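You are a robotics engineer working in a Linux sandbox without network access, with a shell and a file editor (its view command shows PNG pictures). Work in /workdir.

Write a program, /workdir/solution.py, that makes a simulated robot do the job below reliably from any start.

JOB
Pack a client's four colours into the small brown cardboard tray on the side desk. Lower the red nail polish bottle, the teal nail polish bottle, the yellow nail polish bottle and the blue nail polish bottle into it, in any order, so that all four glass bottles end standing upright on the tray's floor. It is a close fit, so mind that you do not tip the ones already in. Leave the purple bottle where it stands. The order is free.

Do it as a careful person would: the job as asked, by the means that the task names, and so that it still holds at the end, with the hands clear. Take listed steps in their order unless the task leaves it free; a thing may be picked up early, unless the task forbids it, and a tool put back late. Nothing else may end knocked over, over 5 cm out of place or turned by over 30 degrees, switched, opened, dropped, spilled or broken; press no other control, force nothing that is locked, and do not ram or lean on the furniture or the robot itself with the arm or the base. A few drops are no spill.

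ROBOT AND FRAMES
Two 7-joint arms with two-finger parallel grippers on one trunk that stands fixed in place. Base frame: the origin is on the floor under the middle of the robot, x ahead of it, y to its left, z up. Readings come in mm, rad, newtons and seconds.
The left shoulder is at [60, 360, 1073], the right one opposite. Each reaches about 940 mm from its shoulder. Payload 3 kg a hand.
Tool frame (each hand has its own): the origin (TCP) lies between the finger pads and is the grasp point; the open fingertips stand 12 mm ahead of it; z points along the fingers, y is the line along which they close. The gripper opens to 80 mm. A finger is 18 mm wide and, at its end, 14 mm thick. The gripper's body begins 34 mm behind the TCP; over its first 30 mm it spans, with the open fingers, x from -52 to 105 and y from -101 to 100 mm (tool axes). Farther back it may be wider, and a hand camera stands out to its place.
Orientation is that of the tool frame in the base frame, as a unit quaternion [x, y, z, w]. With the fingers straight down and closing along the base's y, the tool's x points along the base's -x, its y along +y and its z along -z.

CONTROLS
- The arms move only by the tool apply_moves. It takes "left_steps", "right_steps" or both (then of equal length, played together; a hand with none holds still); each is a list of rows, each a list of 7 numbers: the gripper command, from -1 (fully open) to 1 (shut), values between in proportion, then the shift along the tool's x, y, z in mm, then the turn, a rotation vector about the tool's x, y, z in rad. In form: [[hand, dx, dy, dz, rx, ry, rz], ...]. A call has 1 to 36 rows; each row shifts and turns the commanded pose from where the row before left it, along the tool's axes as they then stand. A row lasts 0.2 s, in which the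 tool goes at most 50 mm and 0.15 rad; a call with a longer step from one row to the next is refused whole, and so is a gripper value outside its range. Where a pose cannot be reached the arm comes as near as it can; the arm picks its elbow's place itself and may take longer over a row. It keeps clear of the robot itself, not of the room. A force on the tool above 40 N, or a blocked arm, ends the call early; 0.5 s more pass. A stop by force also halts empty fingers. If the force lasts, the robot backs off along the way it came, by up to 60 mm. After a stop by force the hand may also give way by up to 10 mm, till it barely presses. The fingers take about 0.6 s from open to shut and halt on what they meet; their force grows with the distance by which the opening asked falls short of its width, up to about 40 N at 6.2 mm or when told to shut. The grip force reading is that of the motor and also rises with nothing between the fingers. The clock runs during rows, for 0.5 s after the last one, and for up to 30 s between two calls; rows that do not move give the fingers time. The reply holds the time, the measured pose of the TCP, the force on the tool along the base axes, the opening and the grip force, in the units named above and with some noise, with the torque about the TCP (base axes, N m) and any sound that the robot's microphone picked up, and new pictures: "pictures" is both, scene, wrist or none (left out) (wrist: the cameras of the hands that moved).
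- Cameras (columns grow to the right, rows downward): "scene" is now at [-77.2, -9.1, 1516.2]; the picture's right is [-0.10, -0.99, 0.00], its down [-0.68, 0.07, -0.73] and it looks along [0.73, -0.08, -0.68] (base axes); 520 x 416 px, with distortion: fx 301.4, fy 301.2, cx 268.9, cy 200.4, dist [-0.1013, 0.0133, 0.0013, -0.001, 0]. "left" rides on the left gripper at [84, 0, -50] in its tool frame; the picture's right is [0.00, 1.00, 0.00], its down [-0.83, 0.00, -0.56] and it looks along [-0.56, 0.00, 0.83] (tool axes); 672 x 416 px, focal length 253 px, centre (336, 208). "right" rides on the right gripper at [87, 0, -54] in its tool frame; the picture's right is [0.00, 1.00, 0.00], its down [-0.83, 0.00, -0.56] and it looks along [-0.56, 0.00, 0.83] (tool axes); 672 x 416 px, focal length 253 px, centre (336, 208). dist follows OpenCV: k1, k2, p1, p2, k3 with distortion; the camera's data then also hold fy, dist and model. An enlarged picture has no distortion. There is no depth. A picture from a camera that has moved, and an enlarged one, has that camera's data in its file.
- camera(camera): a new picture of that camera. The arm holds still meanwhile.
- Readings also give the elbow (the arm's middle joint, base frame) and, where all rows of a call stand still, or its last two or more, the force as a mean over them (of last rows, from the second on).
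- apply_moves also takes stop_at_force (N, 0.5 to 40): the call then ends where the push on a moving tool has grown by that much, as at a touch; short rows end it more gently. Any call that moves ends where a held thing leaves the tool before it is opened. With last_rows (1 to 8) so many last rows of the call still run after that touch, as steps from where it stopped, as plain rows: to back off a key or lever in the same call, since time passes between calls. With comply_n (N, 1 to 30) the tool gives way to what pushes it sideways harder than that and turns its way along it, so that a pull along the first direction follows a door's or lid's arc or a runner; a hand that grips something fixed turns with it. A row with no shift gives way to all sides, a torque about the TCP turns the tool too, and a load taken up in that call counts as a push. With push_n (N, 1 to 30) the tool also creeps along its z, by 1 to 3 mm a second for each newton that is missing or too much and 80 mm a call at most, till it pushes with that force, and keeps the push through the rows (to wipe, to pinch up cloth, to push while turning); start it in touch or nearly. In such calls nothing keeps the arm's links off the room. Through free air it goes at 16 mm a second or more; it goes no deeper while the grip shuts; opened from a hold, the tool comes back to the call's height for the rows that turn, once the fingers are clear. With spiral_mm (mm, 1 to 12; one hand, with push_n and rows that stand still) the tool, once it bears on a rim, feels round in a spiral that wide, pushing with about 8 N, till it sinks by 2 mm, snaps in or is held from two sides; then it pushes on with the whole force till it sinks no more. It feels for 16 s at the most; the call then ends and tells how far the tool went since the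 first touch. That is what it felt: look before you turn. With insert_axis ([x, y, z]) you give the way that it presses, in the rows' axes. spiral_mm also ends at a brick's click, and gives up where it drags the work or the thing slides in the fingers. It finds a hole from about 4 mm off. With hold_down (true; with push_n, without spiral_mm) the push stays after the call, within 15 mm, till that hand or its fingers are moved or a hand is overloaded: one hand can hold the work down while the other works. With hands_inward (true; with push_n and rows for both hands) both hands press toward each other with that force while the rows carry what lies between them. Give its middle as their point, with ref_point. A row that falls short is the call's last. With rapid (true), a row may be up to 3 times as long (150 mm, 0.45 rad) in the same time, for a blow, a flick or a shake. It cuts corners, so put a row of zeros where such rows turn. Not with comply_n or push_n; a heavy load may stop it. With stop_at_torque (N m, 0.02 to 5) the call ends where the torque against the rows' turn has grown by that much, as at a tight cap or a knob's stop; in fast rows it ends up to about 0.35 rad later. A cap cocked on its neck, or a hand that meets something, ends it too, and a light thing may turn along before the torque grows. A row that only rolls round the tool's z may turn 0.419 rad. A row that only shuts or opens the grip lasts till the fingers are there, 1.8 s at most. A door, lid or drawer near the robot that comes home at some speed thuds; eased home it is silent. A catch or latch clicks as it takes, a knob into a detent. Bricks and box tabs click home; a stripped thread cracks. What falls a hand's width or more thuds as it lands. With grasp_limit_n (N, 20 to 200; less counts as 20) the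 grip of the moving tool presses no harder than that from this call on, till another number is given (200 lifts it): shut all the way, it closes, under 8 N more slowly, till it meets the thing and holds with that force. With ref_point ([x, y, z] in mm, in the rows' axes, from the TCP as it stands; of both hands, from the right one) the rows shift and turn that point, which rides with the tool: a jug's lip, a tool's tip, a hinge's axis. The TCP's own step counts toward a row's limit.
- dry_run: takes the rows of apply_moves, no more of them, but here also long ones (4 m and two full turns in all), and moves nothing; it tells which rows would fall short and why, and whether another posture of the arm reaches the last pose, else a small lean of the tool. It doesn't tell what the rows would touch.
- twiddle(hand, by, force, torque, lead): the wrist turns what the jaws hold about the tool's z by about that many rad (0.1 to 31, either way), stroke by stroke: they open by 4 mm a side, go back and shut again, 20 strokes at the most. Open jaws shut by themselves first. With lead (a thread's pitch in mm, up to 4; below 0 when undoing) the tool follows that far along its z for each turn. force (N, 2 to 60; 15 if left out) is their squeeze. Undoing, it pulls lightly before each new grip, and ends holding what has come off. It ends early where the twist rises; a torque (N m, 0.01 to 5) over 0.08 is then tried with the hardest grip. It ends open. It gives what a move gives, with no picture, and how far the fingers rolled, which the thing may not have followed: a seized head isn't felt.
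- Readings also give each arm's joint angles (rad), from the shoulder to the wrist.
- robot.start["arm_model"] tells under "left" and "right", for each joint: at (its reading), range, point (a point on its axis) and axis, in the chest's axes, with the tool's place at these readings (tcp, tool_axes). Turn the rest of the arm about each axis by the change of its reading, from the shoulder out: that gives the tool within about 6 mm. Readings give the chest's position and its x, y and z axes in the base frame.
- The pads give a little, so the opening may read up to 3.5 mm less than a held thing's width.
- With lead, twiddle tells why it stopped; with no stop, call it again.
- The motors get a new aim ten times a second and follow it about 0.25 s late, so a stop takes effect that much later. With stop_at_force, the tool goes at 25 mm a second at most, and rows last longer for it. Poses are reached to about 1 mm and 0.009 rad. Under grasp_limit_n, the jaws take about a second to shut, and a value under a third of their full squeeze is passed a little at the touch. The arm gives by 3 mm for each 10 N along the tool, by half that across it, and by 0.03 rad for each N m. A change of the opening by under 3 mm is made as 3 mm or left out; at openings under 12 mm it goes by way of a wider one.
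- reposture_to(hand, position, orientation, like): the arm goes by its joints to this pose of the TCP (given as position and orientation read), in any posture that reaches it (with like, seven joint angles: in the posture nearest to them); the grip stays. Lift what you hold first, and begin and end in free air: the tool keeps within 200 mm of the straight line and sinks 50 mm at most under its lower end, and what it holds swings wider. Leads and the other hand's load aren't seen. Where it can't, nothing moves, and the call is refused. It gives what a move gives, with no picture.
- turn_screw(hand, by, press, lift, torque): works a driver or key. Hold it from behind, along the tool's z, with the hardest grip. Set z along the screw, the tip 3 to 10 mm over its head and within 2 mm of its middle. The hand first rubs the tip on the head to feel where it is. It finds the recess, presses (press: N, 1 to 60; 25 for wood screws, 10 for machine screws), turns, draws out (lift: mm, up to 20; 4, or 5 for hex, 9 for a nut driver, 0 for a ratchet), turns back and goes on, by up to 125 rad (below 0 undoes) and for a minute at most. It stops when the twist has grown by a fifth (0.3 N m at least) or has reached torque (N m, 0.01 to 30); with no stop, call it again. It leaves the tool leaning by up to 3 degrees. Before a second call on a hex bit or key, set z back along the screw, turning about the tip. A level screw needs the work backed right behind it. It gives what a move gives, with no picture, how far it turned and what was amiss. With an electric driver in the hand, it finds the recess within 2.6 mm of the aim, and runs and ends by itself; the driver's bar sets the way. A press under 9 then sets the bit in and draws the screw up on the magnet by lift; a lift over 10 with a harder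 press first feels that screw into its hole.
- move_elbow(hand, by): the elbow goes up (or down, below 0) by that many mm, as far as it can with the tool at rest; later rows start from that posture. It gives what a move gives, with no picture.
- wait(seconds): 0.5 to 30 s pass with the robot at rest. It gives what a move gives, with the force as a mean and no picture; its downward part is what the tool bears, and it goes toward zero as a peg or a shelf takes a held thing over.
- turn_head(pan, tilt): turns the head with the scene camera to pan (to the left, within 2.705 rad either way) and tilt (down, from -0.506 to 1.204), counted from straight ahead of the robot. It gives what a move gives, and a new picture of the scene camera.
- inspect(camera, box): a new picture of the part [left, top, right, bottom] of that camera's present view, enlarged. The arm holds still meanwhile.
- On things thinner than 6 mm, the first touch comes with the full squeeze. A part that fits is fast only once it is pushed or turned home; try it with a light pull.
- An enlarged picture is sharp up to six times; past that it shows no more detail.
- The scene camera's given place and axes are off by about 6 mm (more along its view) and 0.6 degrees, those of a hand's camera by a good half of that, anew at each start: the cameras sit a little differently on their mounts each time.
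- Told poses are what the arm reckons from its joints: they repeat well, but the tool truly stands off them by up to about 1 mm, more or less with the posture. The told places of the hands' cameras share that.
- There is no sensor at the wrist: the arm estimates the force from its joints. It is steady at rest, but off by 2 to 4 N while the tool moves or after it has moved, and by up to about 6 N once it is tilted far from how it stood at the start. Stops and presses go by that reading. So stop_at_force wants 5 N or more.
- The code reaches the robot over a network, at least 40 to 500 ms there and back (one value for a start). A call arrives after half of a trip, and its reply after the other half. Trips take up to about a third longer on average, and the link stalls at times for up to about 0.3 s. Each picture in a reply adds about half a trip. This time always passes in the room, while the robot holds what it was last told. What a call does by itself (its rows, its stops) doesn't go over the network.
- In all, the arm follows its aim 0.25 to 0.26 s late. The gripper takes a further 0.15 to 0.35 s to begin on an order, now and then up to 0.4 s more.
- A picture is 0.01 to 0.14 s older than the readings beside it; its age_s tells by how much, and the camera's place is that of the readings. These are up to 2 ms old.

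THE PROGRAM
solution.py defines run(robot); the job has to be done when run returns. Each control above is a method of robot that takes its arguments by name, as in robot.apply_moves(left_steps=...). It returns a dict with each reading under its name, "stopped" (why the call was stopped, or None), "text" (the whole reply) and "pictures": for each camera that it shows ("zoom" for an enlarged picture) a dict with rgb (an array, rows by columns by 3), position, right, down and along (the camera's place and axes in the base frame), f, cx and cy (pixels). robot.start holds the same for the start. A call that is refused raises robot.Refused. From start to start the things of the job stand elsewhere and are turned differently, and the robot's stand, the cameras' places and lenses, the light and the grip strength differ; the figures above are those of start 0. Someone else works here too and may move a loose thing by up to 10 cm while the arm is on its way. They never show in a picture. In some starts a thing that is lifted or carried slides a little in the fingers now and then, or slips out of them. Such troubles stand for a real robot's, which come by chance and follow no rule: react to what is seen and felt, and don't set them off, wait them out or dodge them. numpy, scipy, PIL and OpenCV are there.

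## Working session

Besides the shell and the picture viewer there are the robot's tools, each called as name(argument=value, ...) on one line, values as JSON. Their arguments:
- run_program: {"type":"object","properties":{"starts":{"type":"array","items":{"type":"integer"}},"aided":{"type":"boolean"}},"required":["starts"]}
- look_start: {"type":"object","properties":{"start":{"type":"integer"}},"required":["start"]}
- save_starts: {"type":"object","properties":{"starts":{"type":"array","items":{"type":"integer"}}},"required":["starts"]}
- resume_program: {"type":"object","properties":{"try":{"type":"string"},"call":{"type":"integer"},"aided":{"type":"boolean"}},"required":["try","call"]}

Start 0 reads:
time_s: 0.0
left_position: [640.9, 117.6, 992.2]
left_orientation: [0.0, 1.0, 0.0, 0.0]
left_wrist_force: [0.0, 0.0, 0.0]
left_moment: [0.0, 0.0, 0.0]
left_finger_gap: 80.1
left_gripper_force: 0.1
left_joint angles: [0.267, 0.323, 0.141, 1.848, -0.054, 0.974, 0.429]
left_elbow: [227.9, 302.0, 1347.0]
right_position: [513.5, -256.0, 1074.9]
right_orientation: [0.001, 1.0, 0.0, 0.0]
right_wrist_force: [0.0, 0.0, 0.0]
right_moment: [0.0, 0.0, 0.0]
right_finger_gap: 80.1
right_gripper_force: 0.2
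right_joint angles: [0.12, -0.25, 0.099, 2.334, 0.028, 1.056, 0.204]
right_elbow: [61.0, -352.1, 1399.0]
chest position: [-0.1, 0.1, 1072.9]
chest axes: [[1.0, 0.0, 0.0], [0.0, 1.0, 0.0], [0.0, 0.0, 1.0]]
head pan, tilt: [-0.105, 0.749]
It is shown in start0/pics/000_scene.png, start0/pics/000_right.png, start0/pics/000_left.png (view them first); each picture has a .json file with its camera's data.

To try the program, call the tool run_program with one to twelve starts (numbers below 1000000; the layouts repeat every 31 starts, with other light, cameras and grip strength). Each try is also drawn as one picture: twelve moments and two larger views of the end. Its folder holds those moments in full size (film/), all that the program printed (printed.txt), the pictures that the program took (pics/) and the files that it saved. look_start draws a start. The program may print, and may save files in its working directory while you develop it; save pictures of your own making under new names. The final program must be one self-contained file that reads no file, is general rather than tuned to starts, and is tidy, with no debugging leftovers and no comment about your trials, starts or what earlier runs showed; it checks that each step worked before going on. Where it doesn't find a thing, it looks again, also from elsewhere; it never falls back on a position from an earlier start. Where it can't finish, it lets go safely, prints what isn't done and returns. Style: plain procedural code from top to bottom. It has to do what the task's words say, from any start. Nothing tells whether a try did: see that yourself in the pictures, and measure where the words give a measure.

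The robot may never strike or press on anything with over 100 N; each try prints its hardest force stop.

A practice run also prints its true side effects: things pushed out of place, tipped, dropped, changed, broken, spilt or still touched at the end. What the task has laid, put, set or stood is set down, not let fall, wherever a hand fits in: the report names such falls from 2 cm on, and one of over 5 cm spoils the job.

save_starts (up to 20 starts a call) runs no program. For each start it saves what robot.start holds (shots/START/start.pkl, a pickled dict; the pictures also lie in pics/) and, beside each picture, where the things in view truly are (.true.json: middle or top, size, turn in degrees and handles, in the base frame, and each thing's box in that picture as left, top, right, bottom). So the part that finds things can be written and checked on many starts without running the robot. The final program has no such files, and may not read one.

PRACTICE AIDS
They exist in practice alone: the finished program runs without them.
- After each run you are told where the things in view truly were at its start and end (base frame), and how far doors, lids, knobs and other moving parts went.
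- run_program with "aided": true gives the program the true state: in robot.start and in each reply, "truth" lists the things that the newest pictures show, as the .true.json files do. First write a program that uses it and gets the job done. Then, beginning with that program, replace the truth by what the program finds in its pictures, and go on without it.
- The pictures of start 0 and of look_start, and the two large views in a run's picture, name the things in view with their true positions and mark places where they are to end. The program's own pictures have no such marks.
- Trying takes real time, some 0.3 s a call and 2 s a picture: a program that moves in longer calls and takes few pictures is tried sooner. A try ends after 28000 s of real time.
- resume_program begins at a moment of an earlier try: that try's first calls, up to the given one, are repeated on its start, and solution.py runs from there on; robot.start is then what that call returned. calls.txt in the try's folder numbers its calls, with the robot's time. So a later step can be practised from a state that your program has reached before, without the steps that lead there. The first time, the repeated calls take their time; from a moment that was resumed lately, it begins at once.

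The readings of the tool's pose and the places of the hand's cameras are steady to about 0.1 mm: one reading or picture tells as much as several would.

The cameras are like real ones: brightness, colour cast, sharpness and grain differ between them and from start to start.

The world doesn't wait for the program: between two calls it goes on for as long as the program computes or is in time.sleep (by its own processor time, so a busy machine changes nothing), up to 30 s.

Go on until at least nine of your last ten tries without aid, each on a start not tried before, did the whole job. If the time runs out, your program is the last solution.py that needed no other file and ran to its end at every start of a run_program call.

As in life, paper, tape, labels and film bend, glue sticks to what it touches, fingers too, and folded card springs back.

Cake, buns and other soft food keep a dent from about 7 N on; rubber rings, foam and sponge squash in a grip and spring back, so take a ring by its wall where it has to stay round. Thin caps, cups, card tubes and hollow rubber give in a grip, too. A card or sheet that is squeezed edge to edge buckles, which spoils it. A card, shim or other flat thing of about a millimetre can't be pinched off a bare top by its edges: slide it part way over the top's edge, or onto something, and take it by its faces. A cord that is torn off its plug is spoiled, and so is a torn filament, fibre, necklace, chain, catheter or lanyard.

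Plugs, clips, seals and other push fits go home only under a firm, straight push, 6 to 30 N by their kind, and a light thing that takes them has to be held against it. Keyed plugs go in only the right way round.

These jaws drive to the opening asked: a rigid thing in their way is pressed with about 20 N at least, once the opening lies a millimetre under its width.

```bash
cd /workdir; ls -laR . | head -50; cat start0/pics/*.json; nproc; python3 -V
```

```text
.:
total 16
drwxr-xr-x  4 agent agent 4096 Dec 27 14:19 .
drwxr-xr-x 22 root  root  4096 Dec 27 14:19 ..
drwxr-xr-x  2 agent agent 4096 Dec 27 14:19 pics
drwxr-xr-x  3 agent agent 4096 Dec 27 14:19 start0

./pics:
total 8
drwxr-xr-x 2 agent agent 4096 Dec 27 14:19 .
drwxr-xr-x 4 agent agent 4096 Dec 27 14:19 ..

./start0:
total 12
drwxr-xr-x 3 agent agent 4096 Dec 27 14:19 .
drwxr-xr-x 4 agent agent 4096 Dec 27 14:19 ..
drwxr-xr-x 2 agent agent 4096 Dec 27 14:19 pics

./start0/pics:
total 1080
drwxr-xr-x 2 agent agent   4096 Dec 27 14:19 .
drwxr-xr-x 3 agent agent   4096 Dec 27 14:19 ..
-rw-r--r-- 1 agent agent    189 Jan  1  1970 000_left.json
-rw-r--r-- 1 agent agent 356325 Jan  1  1970 000_left.png
-rw-r--r-- 1 agent agent    195 Jan  1  1970 000_right.json
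-rw-r--r-- 1 agent agent 354899 Jan  1  1970 000_right.png
-rw-r--r-- 1 agent agent    272 Jan  1  1970 000_scene.json
-rw-r--r-- 1 agent agent 368679 Jan  1  1970 000_scene.png
{"position": [556.9, 118.1, 1043.5], "right": [-0.0001, 1.0, -0.0], "down": [0.826, 0.0002, 0.5637], "along": [0.5637, 0.0001, -0.826], "f": 253.3, "cx": 336.0, "cy": 208.0, "age_s": 0.103}{"position": [427.8, -256.8, 1128.2], "right": [0.0007, 1.0, -0.0006], "down": [0.8259, -0.0002, 0.5638], "along": [0.5638, -0.0009, -0.8259], "f": 253.3, "cx": 336.0, "cy": 208.0, "age_s": 0.11}{"position": [-77.2, -9.1, 1516.2], "right": [-0.105, -0.9945, 0.0], "down": [-0.6766, 0.0715, -0.7329], "along": [0.7289, -0.077, -0.6803], "f": 301.4, "cx": 268.9, "cy": 200.4, "fy": 301.2, "dist": [-0.1013, 0.0133, 0.0013, -0.001, 0], "model": "radial", "age_s": 0.113}2
Python 3.13.15
```

View /workdir/start0/pics/000_scene.png

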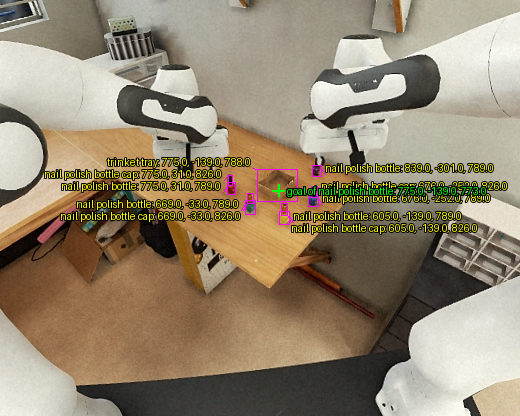

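View /workdir/start0/pics/000_right.png

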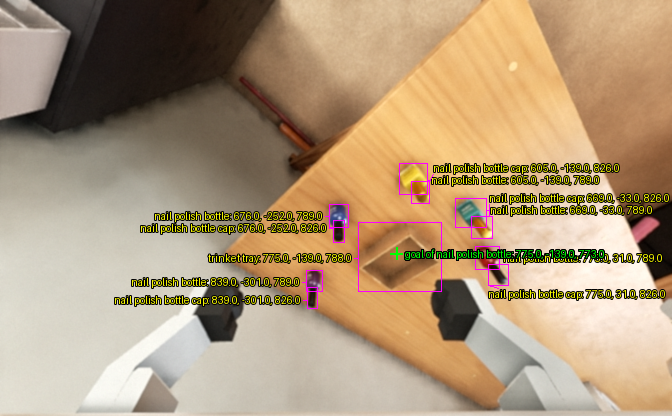

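View /workdir/start0/pics/000_left.png

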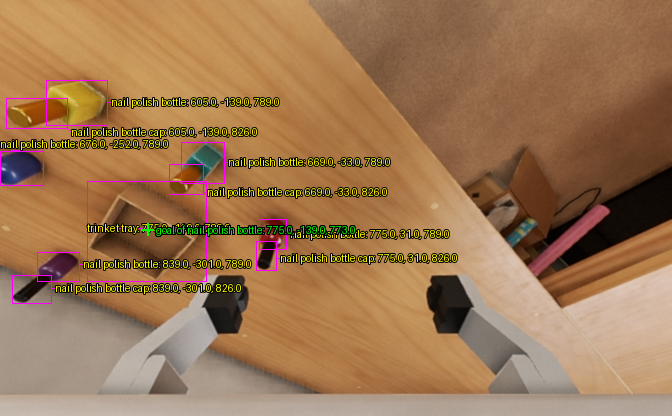

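save_starts(starts=[0,1,2,3,4,5,6,7,8,9,10,11,12,13,14,15,16,17,18,19])

```text
shots/0: start.pkl, pics/000_scene.true.json, pics/000_right.true.json, pics/000_left.true.json
shots/1: start.pkl, pics/000_scene.true.json, pics/000_right.true.json, pics/000_left.true.json
shots/2: start.pkl, pics/000_scene.true.json, pics/000_right.true.json, pics/000_left.true.json
shots/3: start.pkl, pics/000_scene.true.json, pics/000_right.true.json, pics/000_left.true.json
shots/4: start.pkl, pics/000_scene.true.json, pics/000_right.true.json, pics/000_left.true.json
shots/5: start.pkl, pics/000_scene.true.json, pics/000_right.true.json, pics/000_left.true.json
shots/6: start.pkl, pics/000_scene.true.json, pics/000_right.true.json, pics/000_left.true.json
shots/7: start.pkl, pics/000_scene.true.json, pics/000_right.true.json, pics/000_left.true.json
shots/8: start.pkl, pics/000_scene.true.json, pics/000_right.true.json, pics/000_left.true.json
shots/9: start.pkl, pics/000_scene.true.json, pics/000_right.true.json, pics/000_left.true.json
shots/10: start.pkl, pics/000_scene.true.json, pics/000_right.true.json, pics/000_left.true.json
shots/11: start.pkl, pics/000_scene.true.json, pics/000_right.true.json, pics/000_left.true.json
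shots/12: start.pkl, pics/000_scene.true.json, pics/000_right.true.json, pics/000_left.true.json
shots/13: start.pkl, pics/000_scene.true.json, pics/000_right.true.json, pics/000_left.true.json
shots/14: start.pkl, pics/000_scene.true.json, pics/000_right.true.json, pics/000_left.true.json
shots/15: start.pkl, pics/000_scene.true.json, pics/000_right.true.json, pics/000_left.true.json
shots/16: start.pkl, pics/000_scene.true.json, pics/000_right.true.json, pics/000_left.true.json
shots/17: start.pkl, pics/000_scene.true.json, pics/000_right.true.json, pics/000_left.true.json
shots/18: start.pkl, pics/000_scene.true.json, pics/000_right.true.json, pics/000_left.true.json
shots/19: start.pkl, pics/000_scene.true.json, pics/000_right.true.json, pics/000_left.true.json
```

```bash
cd /workdir; ls -R shots | head -40; for f in shots/0/pics/*.true.json; do echo $f; cat $f; echo; done
```

```text
shots:
0
1
10
11
12
13
14
15
16
17
18
19
2
3
4
5
6
7
8
9

shots/0:
pics
start.pkl

shots/0/pics:
000_left.json
000_left.png
000_left.true.json
000_right.json
000_right.png
000_right.true.json
000_scene.json
000_scene.png
000_scene.true.json

shots/1:
pics
start.pkl
shots/0/pics/000_left.true.json
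{"time_s": 0.0, "things": [{"name": "nail polish bottle", "centre": [775.0, 31.0, 789.0], "size": [31.0, 29.0, 38.0], "yaw": -45.0, "tilt": 0, "foot_top_z": [770.0, 808.0], "box": [259, 219, 286, 249]}, {"name": "trinket tray", "top": [775.0, -139.0, 773.0], "size": [100.0, 80.0], "yaw": -47.0}, {"name": "nail polish bottle", "centre": [669.0, -33.0, 789.0], "size": [29.0, 24.0, 38.0], "yaw": -45.0, "tilt": 0, "foot_top_z": [770.0, 808.0], "box": [181, 142, 224, 183]}, {"name": "nail polish bottle", "centre": [605.0, -139.0, 789.0], "size": [29.0, 24.0, 38.0], "yaw": -45.0, "tilt": 0, "foot_top_z": [770.0, 808.0], "box": [46, 80, 107, 125]}, {"name": "nail polish bottle", "centre": [676.0, -252.0, 789.0], "size": [31.0, 29.0, 38.0], "yaw": -45.0, "tilt": 0, "foot_top_z": [770.0, 808.0], "box": [0, 151, 43, 185]}, {"name": "nail polish bottle cap", "centre": [669.0, -33.0, 826.0], "size": [17.0, 17.0, 36.0], "yaw": -45.0, "tilt": 0, "foot_top_z": [808.0, 844.0], "box": [169, 164, 203, 194]}, {"name": "nail polish bottle cap", "centre": [775.0, 31.0, 826.0], "size": [17.0, 17.0, 36.0], "yaw": -45.0, "tilt": 0, "foot_top_z": [808.0, 844.0], "box": [256, 241, 276, 270]}, {"name": "nail polish bottle cap", "centre": [605.0, -139.0, 826.0], "size": [17.0, 17.0, 36.0], "yaw": -45.0, "tilt": 0, "foot_top_z": [808.0, 844.0], "box": [6, 98, 67, 128]}, {"name": "nail polish bottle cap", "centre": [676.0, -252.0, 826.0], "size": [17.0, 17.0, 36.0], "yaw": -45.0, "tilt": 0, "foot_top_z": [808.0, 844.0]}, {"name": "trinket tray", "centre": [775.0, -139.0, 788.0], "size": [115.0, 95.0, 36.0], "yaw": -45.0, "tilt": 0, "foot_top_z": [770.0, 806.0], "box": [87, 181, 206, 281]}, {"name": "nail polish bottle cap", "centre": [839.0, -301.0, 826.0], "size": [17.0, 17.0, 36.0], "yaw": -45.0, "tilt":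 0, "foot_top_z": [808.0, 844.0], "box": [12, 275, 51, 303]}, {"name": "nail polish bottle", "centre": [839.0, -301.0, 789.0], "size": [31.0, 29.0, 38.0], "yaw": -45.0, "tilt": 0, "foot_top_z": [770.0, 808.0], "box": [37, 252, 79, 281]}]}
shots/0/pics/000_right.true.json
{"time_s": 0.0, "things": [{"name": "nail polish bottle", "centre": [775.0, 31.0, 789.0], "size": [31.0, 29.0, 38.0], "yaw": -45.0, "tilt": 0, "foot_top_z": [770.0, 808.0], "box": [475, 246, 499, 269]}, {"name": "trinket tray", "top": [775.0, -139.0, 773.0], "size": [100.0, 80.0], "yaw": -47.0}, {"name": "nail polish bottle", "centre": [669.0, -33.0, 789.0], "size": [29.0, 24.0, 38.0], "yaw": -45.0, "tilt": 0, "foot_top_z": [770.0, 808.0], "box": [455, 198, 486, 227]}, {"name": "nail polish bottle", "centre": [605.0, -139.0, 789.0], "size": [29.0, 24.0, 38.0], "yaw": -45.0, "tilt": 0, "foot_top_z": [770.0, 808.0], "box": [399, 163, 427, 194]}, {"name": "nail polish bottle", "centre": [676.0, -252.0, 789.0], "size": [31.0, 29.0, 38.0], "yaw": -45.0, "tilt": 0, "foot_top_z": [770.0, 808.0], "box": [329, 204, 348, 227]}, {"name": "nail polish bottle cap", "centre": [669.0, -33.0, 826.0], "size": [17.0, 17.0, 36.0], "yaw": -45.0, "tilt": 0, "foot_top_z": [808.0, 844.0], "box": [471, 216, 492, 238]}, {"name": "nail polish bottle cap", "centre": [775.0, 31.0, 826.0], "size": [17.0, 17.0, 36.0], "yaw": -45.0, "tilt": 0, "foot_top_z": [808.0, 844.0], "box": [488, 264, 508, 285]}, {"name": "nail polish bottle cap", "centre": [605.0, -139.0, 826.0], "size": [17.0, 17.0, 36.0], "yaw": -45.0, "tilt": 0, "foot_top_z": [808.0, 844.0], "box": [411, 181, 429, 203]}, {"name": "nail polish bottle cap", "centre": [676.0, -252.0, 826.0], "size": [17.0, 17.0, 36.0], "yaw": -45.0, "tilt": 0, "foot_top_z": [808.0, 844.0], "box":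 [333, 220, 344, 242]}, {"name": "trinket tray", "centre": [775.0, -139.0, 788.0], "size": [115.0, 95.0, 36.0], "yaw": -45.0, "tilt": 0, "foot_top_z": [770.0, 806.0], "box": [358, 222, 441, 291]}, {"name": "nail polish bottle cap", "centre": [839.0, -301.0, 826.0], "size": [17.0, 17.0, 36.0], "yaw": -45.0, "tilt": 0, "foot_top_z": [808.0, 844.0], "box": [307, 287, 317, 308]}, {"name": "nail polish bottle", "centre": [839.0, -301.0, 789.0], "size": [31.0, 29.0, 38.0], "yaw": -45.0, "tilt": 0, "foot_top_z": [770.0, 808.0], "box": [306, 270, 322, 291]}]}
shots/0/pics/000_scene.true.json
{"time_s": 0.0, "things": [{"name": "nail polish bottle", "centre": [775.0, 31.0, 789.0], "size": [31.0, 29.0, 38.0], "yaw": -45.0, "tilt": 0, "foot_top_z": [770.0, 808.0], "box": [227, 182, 235, 194]}, {"name": "trinket tray", "top": [775.0, -139.0, 773.0], "size": [100.0, 80.0], "yaw": -47.0}, {"name": "nail polish bottle", "centre": [669.0, -33.0, 789.0], "size": [29.0, 24.0, 38.0], "yaw": -45.0, "tilt": 0, "foot_top_z": [770.0, 808.0], "box": [245, 200, 255, 214]}, {"name": "nail polish bottle", "centre": [605.0, -139.0, 789.0], "size": [29.0, 24.0, 38.0], "yaw": -45.0, "tilt": 0, "foot_top_z": [770.0, 808.0], "box": [279, 211, 289, 224]}, {"name": "nail polish bottle", "centre": [676.0, -252.0, 789.0], "size": [31.0, 29.0, 38.0], "yaw": -45.0, "tilt": 0, "foot_top_z": [770.0, 808.0], "box": [308, 195, 318, 206]}, {"name": "nail polish bottle cap", "centre": [669.0, -33.0, 826.0], "size": [17.0, 17.0, 36.0], "yaw": -45.0, "tilt": 0, "foot_top_z": [808.0, 844.0], "box": [247, 193, 253, 203]}, {"name": "nail polish bottle cap", "centre": [775.0, 31.0, 826.0], "size": [17.0, 17.0, 36.0], "yaw": -45.0, "tilt": 0, "foot_top_z": [808.0, 844.0], "box": [228, 175, 232, 185]}, {"name": "nail polish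 bottle cap", "centre": [605.0, -139.0, 826.0], "size": [17.0, 17.0, 36.0], "yaw": -45.0, "tilt": 0, "foot_top_z": [808.0, 844.0], "box": [281, 203, 287, 215]}, {"name": "nail polish bottle cap", "centre": [676.0, -252.0, 826.0], "size": [17.0, 17.0, 36.0], "yaw": -45.0, "tilt": 0, "foot_top_z": [808.0, 844.0], "box": [311, 186, 317, 197]}, {"name": "trinket tray", "centre": [775.0, -139.0, 788.0], "size": [115.0, 95.0, 36.0], "yaw": -45.0, "tilt": 0, "foot_top_z": [770.0, 806.0], "box": [257, 169, 297, 201]}, {"name": "nail polish bottle cap", "centre": [839.0, -301.0, 826.0], "size": [17.0, 17.0, 36.0], "yaw": -45.0, "tilt": 0, "foot_top_z": [808.0, 844.0]}, {"name": "nail polish bottle", "centre": [839.0, -301.0, 789.0], "size": [31.0, 29.0, 38.0], "yaw": -45.0, "tilt": 0, "foot_top_z": [770.0, 808.0], "box": [312, 165, 321, 176]}]}
```

save_starts(starts=[20,21,22,23,24,25,26,27,28,29,30])

```text
shots/20: start.pkl, pics/000_scene.true.json, pics/000_right.true.json, pics/000_left.true.json
shots/21: start.pkl, pics/000_scene.true.json, pics/000_right.true.json, pics/000_left.true.json
shots/22: start.pkl, pics/000_scene.true.json, pics/000_right.true.json, pics/000_left.true.json
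shots/23: start.pkl, pics/000_scene.true.json, pics/000_right.true.json, pics/000_left.true.json
shots/24: start.pkl, pics/000_scene.true.json, pics/000_right.true.json, pics/000_left.true.json
shots/25: start.pkl, pics/000_scene.true.json, pics/000_right.true.json, pics/000_left.true.json
shots/26: start.pkl, pics/000_scene.true.json, pics/000_right.true.json, pics/000_left.true.json
shots/27: start.pkl, pics/000_scene.true.json, pics/000_right.true.json, pics/000_left.true.json
shots/28: start.pkl, pics/000_scene.true.json, pics/000_right.true.json, pics/000_left.true.json
shots/29: start.pkl, pics/000_scene.true.json, pics/000_right.true.json, pics/000_left.true.json
shots/30: start.pkl, pics/000_scene.true.json, pics/000_right.true.json, pics/000_left.true.json
```

```bash
cd /workdir; cat > dump.py <<'E'
import json,pickle,glob,numpy as np
for s in range(31):
    try: st=pickle.load(open(f'shots/{s}/start.pkl','rb'))
    except Exception as e: print(s,e); continue
    if s==0:
        for k,v in st.items():
            if k!='pictures': print(k,repr(v)[:1800])
        print({k:{a:(b if a!='rgb' else b.shape) for a,b in v.items()} for k,v in st['pictures'].items()})
    th={}
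    for c in('scene','left','right'):
        for t in json.load(open(f'shots/{s}/pics/000_{c}.true.json'))['things']:
            th[(t['name'],tuple(t.get('centre',t.get('top'))))]=t
    print('==',s,st['left_position'],st['right_position'],st['left_orientation'],st['right_orientation'],st['head pan, tilt'] if 'head pan, tilt' in st else '', st['chest position'])
    for k,t in sorted(th.items()):
        if 'cap' in k[0]: continue
        print('   ',k,t['size'],t['yaw'],t.get('foot_top_z'))
E
python3 dump.py
```

```text
stopped None
text 'time_s: 0.0\nleft_position: [640.9, 117.6, 992.2]\nleft_orientation: [0.0, 1.0, 0.0, 0.0]\nleft_wrist_force: [0.0, 0.0, 0.0]\nleft_moment: [0.0, 0.0, 0.0]\nleft_finger_gap: 80.1\nleft_gripper_force: 0.1\nleft_joint angles: [0.267, 0.323, 0.141, 1.848, -0.054, 0.974, 0.429]\nleft_elbow: [227.9, 302.0, 1347.0]\nright_position: [513.5, -256.0, 1074.9]\nright_orientation: [0.001, 1.0, 0.0, 0.0]\nright_wrist_force: [0.0, 0.0, 0.0]\nright_moment: [0.0, 0.0, 0.0]\nright_finger_gap: 80.1\nright_gripper_force: 0.2\nright_joint angles: [0.12, -0.25, 0.099, 2.334, 0.028, 1.056, 0.204]\nright_elbow: [61.0, -352.1, 1399.0]\nchest position: [-0.1, 0.1, 1072.9]\nchest axes: [[1.0, 0.0, 0.0], [0.0, 1.0, 0.0], [0.0, 0.0, 1.0]]\nhead pan, tilt: [-0.105, 0.749]'
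time_s 0.0
left_position [640.9, 117.6, 992.2]
left_orientation [0.0, 1.0, 0.0, 0.0]
left_wrist_force [0.0, 0.0, 0.0]
left_moment [0.0, 0.0, 0.0]
left_finger_gap 80.1
left_gripper_force 0.1
left_joint angles [0.267, 0.323, 0.141, 1.848, -0.054, 0.974, 0.429]
left_elbow [227.9, 302.0, 1347.0]
right_position [513.5, -256.0, 1074.9]
right_orientation [0.001, 1.0, 0.0, 0.0]
right_wrist_force [0.0, 0.0, 0.0]
right_moment [0.0, 0.0, 0.0]
right_finger_gap 80.1
right_gripper_force 0.2
right_joint angles [0.12, -0.25, 0.099, 2.334, 0.028, 1.056, 0.204]
right_elbow [61.0, -352.1, 1399.0]
chest position [-0.1, 0.1, 1072.9]
chest axes [[1.0, 0.0, 0.0], [0.0, 1.0, 0.0], [0.0, 0.0, 1.0]]
head pan, tilt [-0.105, 0.749]
arm_model {'left': {'at': [0.26669, 0.32289, 0.1405, 1.84795, -0.05358, 0.97459, 0.43005], 'range': [[-2.86234, 2.86234], [-1.72788, 1.72788], [-2.86234, 2.86234], [0.10472, 3.03687], [-2.86234, 2.86234], [-0.57596, 3.12414], [-3.64774, 2.07694]], 'point': [[60.0, 360.0, 0.0], [60.0, 360.0, 0.0], [156.7, 333.6, 299.7], [228.4, 302.0, 273.8], [561.1, 154.3, 126.2], [561.1, 154.3, 126.2], [641.0, 117.6, 19.2]], 'axis': [[0.0, 0.0, -1.0], [0.2635, 0.9647, 0.0], [-0.3061, 0.0836, -0.9483], [0.389, 0.9202, -0.0444], [-0.752, 0.345, 0.5617], [0.4169, 0.9089, -0.0002], [0.0003, 0.0, 1.0]], 'slides': [False, False, False, False, False, False, False], 'tcp': [641.0, 117.6, -80.8], 'tool_axes': [[-1.0, 0.0001, 0.0003], [0.0001, 1.0, 0.0], [-0.0003, 0.0, -1.0]]}, 'right': {'at': [0.1206, -0.24888, 0.09966, 2.3342, 0.02775, 1.05523, 0.20473], 'range': [[-2.86234, 2.86234], [-1.72788, 1.72788], [-2.86234, 2.86234], [0.10472, 3.03687], [-2.86234, 2.86234], [-0.57596, 3.12414], [-3.64774, 2.07694]], 'point': [[60.0, -360.0, 0.0], [60.0, -360.0, 0.0], [-17.3, -369.4, 306.3], [60.7, -351.6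, 326.5], [427.3, -273.7, 209.0], [427.3, -273.7, 209.0], [513.5, -255.9, 102.0]], 'axis': [[0.0, 0.0, 1.0], [-0.1203, 0.9927, 0.0], [-0.2446, -0.0296, 0.9692], [-0.2155, 0.9762, -0.0245], [0.8522, 0.1757, -0.4929], [-0.2021, 0.9794, -0.0004], [0.0002, -0.0003, -1.0]], 'slides': [False, False, False, False, False, False, False], 'tcp': [513.5, -256.0, 2.0], 'tool_axes': [[-1.0, 0.0012, -0.0002], [0.0012, 1.0, -0.0003], [0.0002, -0.0003, -1.0]]}}
{'scene': {'position': array([ -77.2,   -9.1, 1516.2]), 'right': array([-0.105 , -0.9945,  0.    ]), 'down': array([-0.6766,  0.0715, -0.7329]), 'along': array([ 0.7289, -0.077 , -0.6803]), 'f': 301.4, 'cx': 268.9, 'cy': 200.4, 'fy': 301.2, 'dist': array([-0.1013,  0.0133,  0.0013, -0.001 ,  0.    ]), 'model': 'radial', 'age_s': 0.113, 'rgb': (416, 520, 3)}, 'right': {'position': array([ 427.8, -256.8, 1128.2]), 'right': array([ 7.e-04,  1.e+00, -6.e-04]), 'down': array([ 8.259e-01, -2.000e-04,  5.638e-01]), 'along': array([ 0.5638, -0.0009, -0.8259]), 'f': 253.3, 'cx': 336.0, 'cy': 208.0, 'age_s': 0.11, 'rgb': (416, 672, 3)}, 'left': {'position': array([ 556.9,  118.1, 1043.5]), 'right': array([-1.e-04,  1.e+00, -0.e+00]), 'down': array([8.260e-01, 2.000e-04, 5.637e-01]), 'along': array([ 5.637e-01,  1.000e-04, -8.260e-01]), 'f': 253.3, 'cx': 336.0, 'cy': 208.0, 'age_s': 0.103, 'rgb': (416, 672, 3)}}
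== 0 [640.9, 117.6, 992.2] [513.5, -256.0, 1074.9] [0.0, 1.0, 0.0, 0.0] [0.001, 1.0, 0.0, 0.0] [-0.105, 0.749] [-0.1, 0.1, 1072.9]
    ('nail polish bottle', (605.0, -139.0, 789.0)) [29.0, 24.0, 38.0] -45.0 [770.0, 808.0]
    ('nail polish bottle', (669.0, -33.0, 789.0)) [29.0, 24.0, 38.0] -45.0 [770.0, 808.0]
    ('nail polish bottle', (676.0, -252.0, 789.0)) [31.0, 29.0, 38.0] -45.0 [770.0, 808.0]
    ('nail polish bottle', (775.0, 31.0, 789.0)) [31.0, 29.0, 38.0] -45.0 [770.0, 808.0]
    ('nail polish bottle', (839.0, -301.0, 789.0)) [31.0, 29.0, 38.0] -45.0 [770.0, 808.0]
    ('trinket tray', (775.0, -139.0, 773.0)) [100.0, 80.0] -47.0 None
    ('trinket tray', (775.0, -139.0, 788.0)) [115.0, 95.0, 36.0] -45.0 [770.0, 806.0]
== 1 [551.2, 167.6, 1023.2] [435.8, -313.6, 994.6] [0.0, 1.0, 0.0, 0.0] [-0.001, 1.0, 0.0, 0.0] [0.058, 0.646] [0.1, -0.0, 1073.0]Traceback (most recent call last):
  File "/workdir/dump.py", line 16, in <module>
    print('   ',k,t['size'],t['yaw'],t.get('foot_top_z'))
                  ~^^^^^^^^
KeyError: 'size'
```

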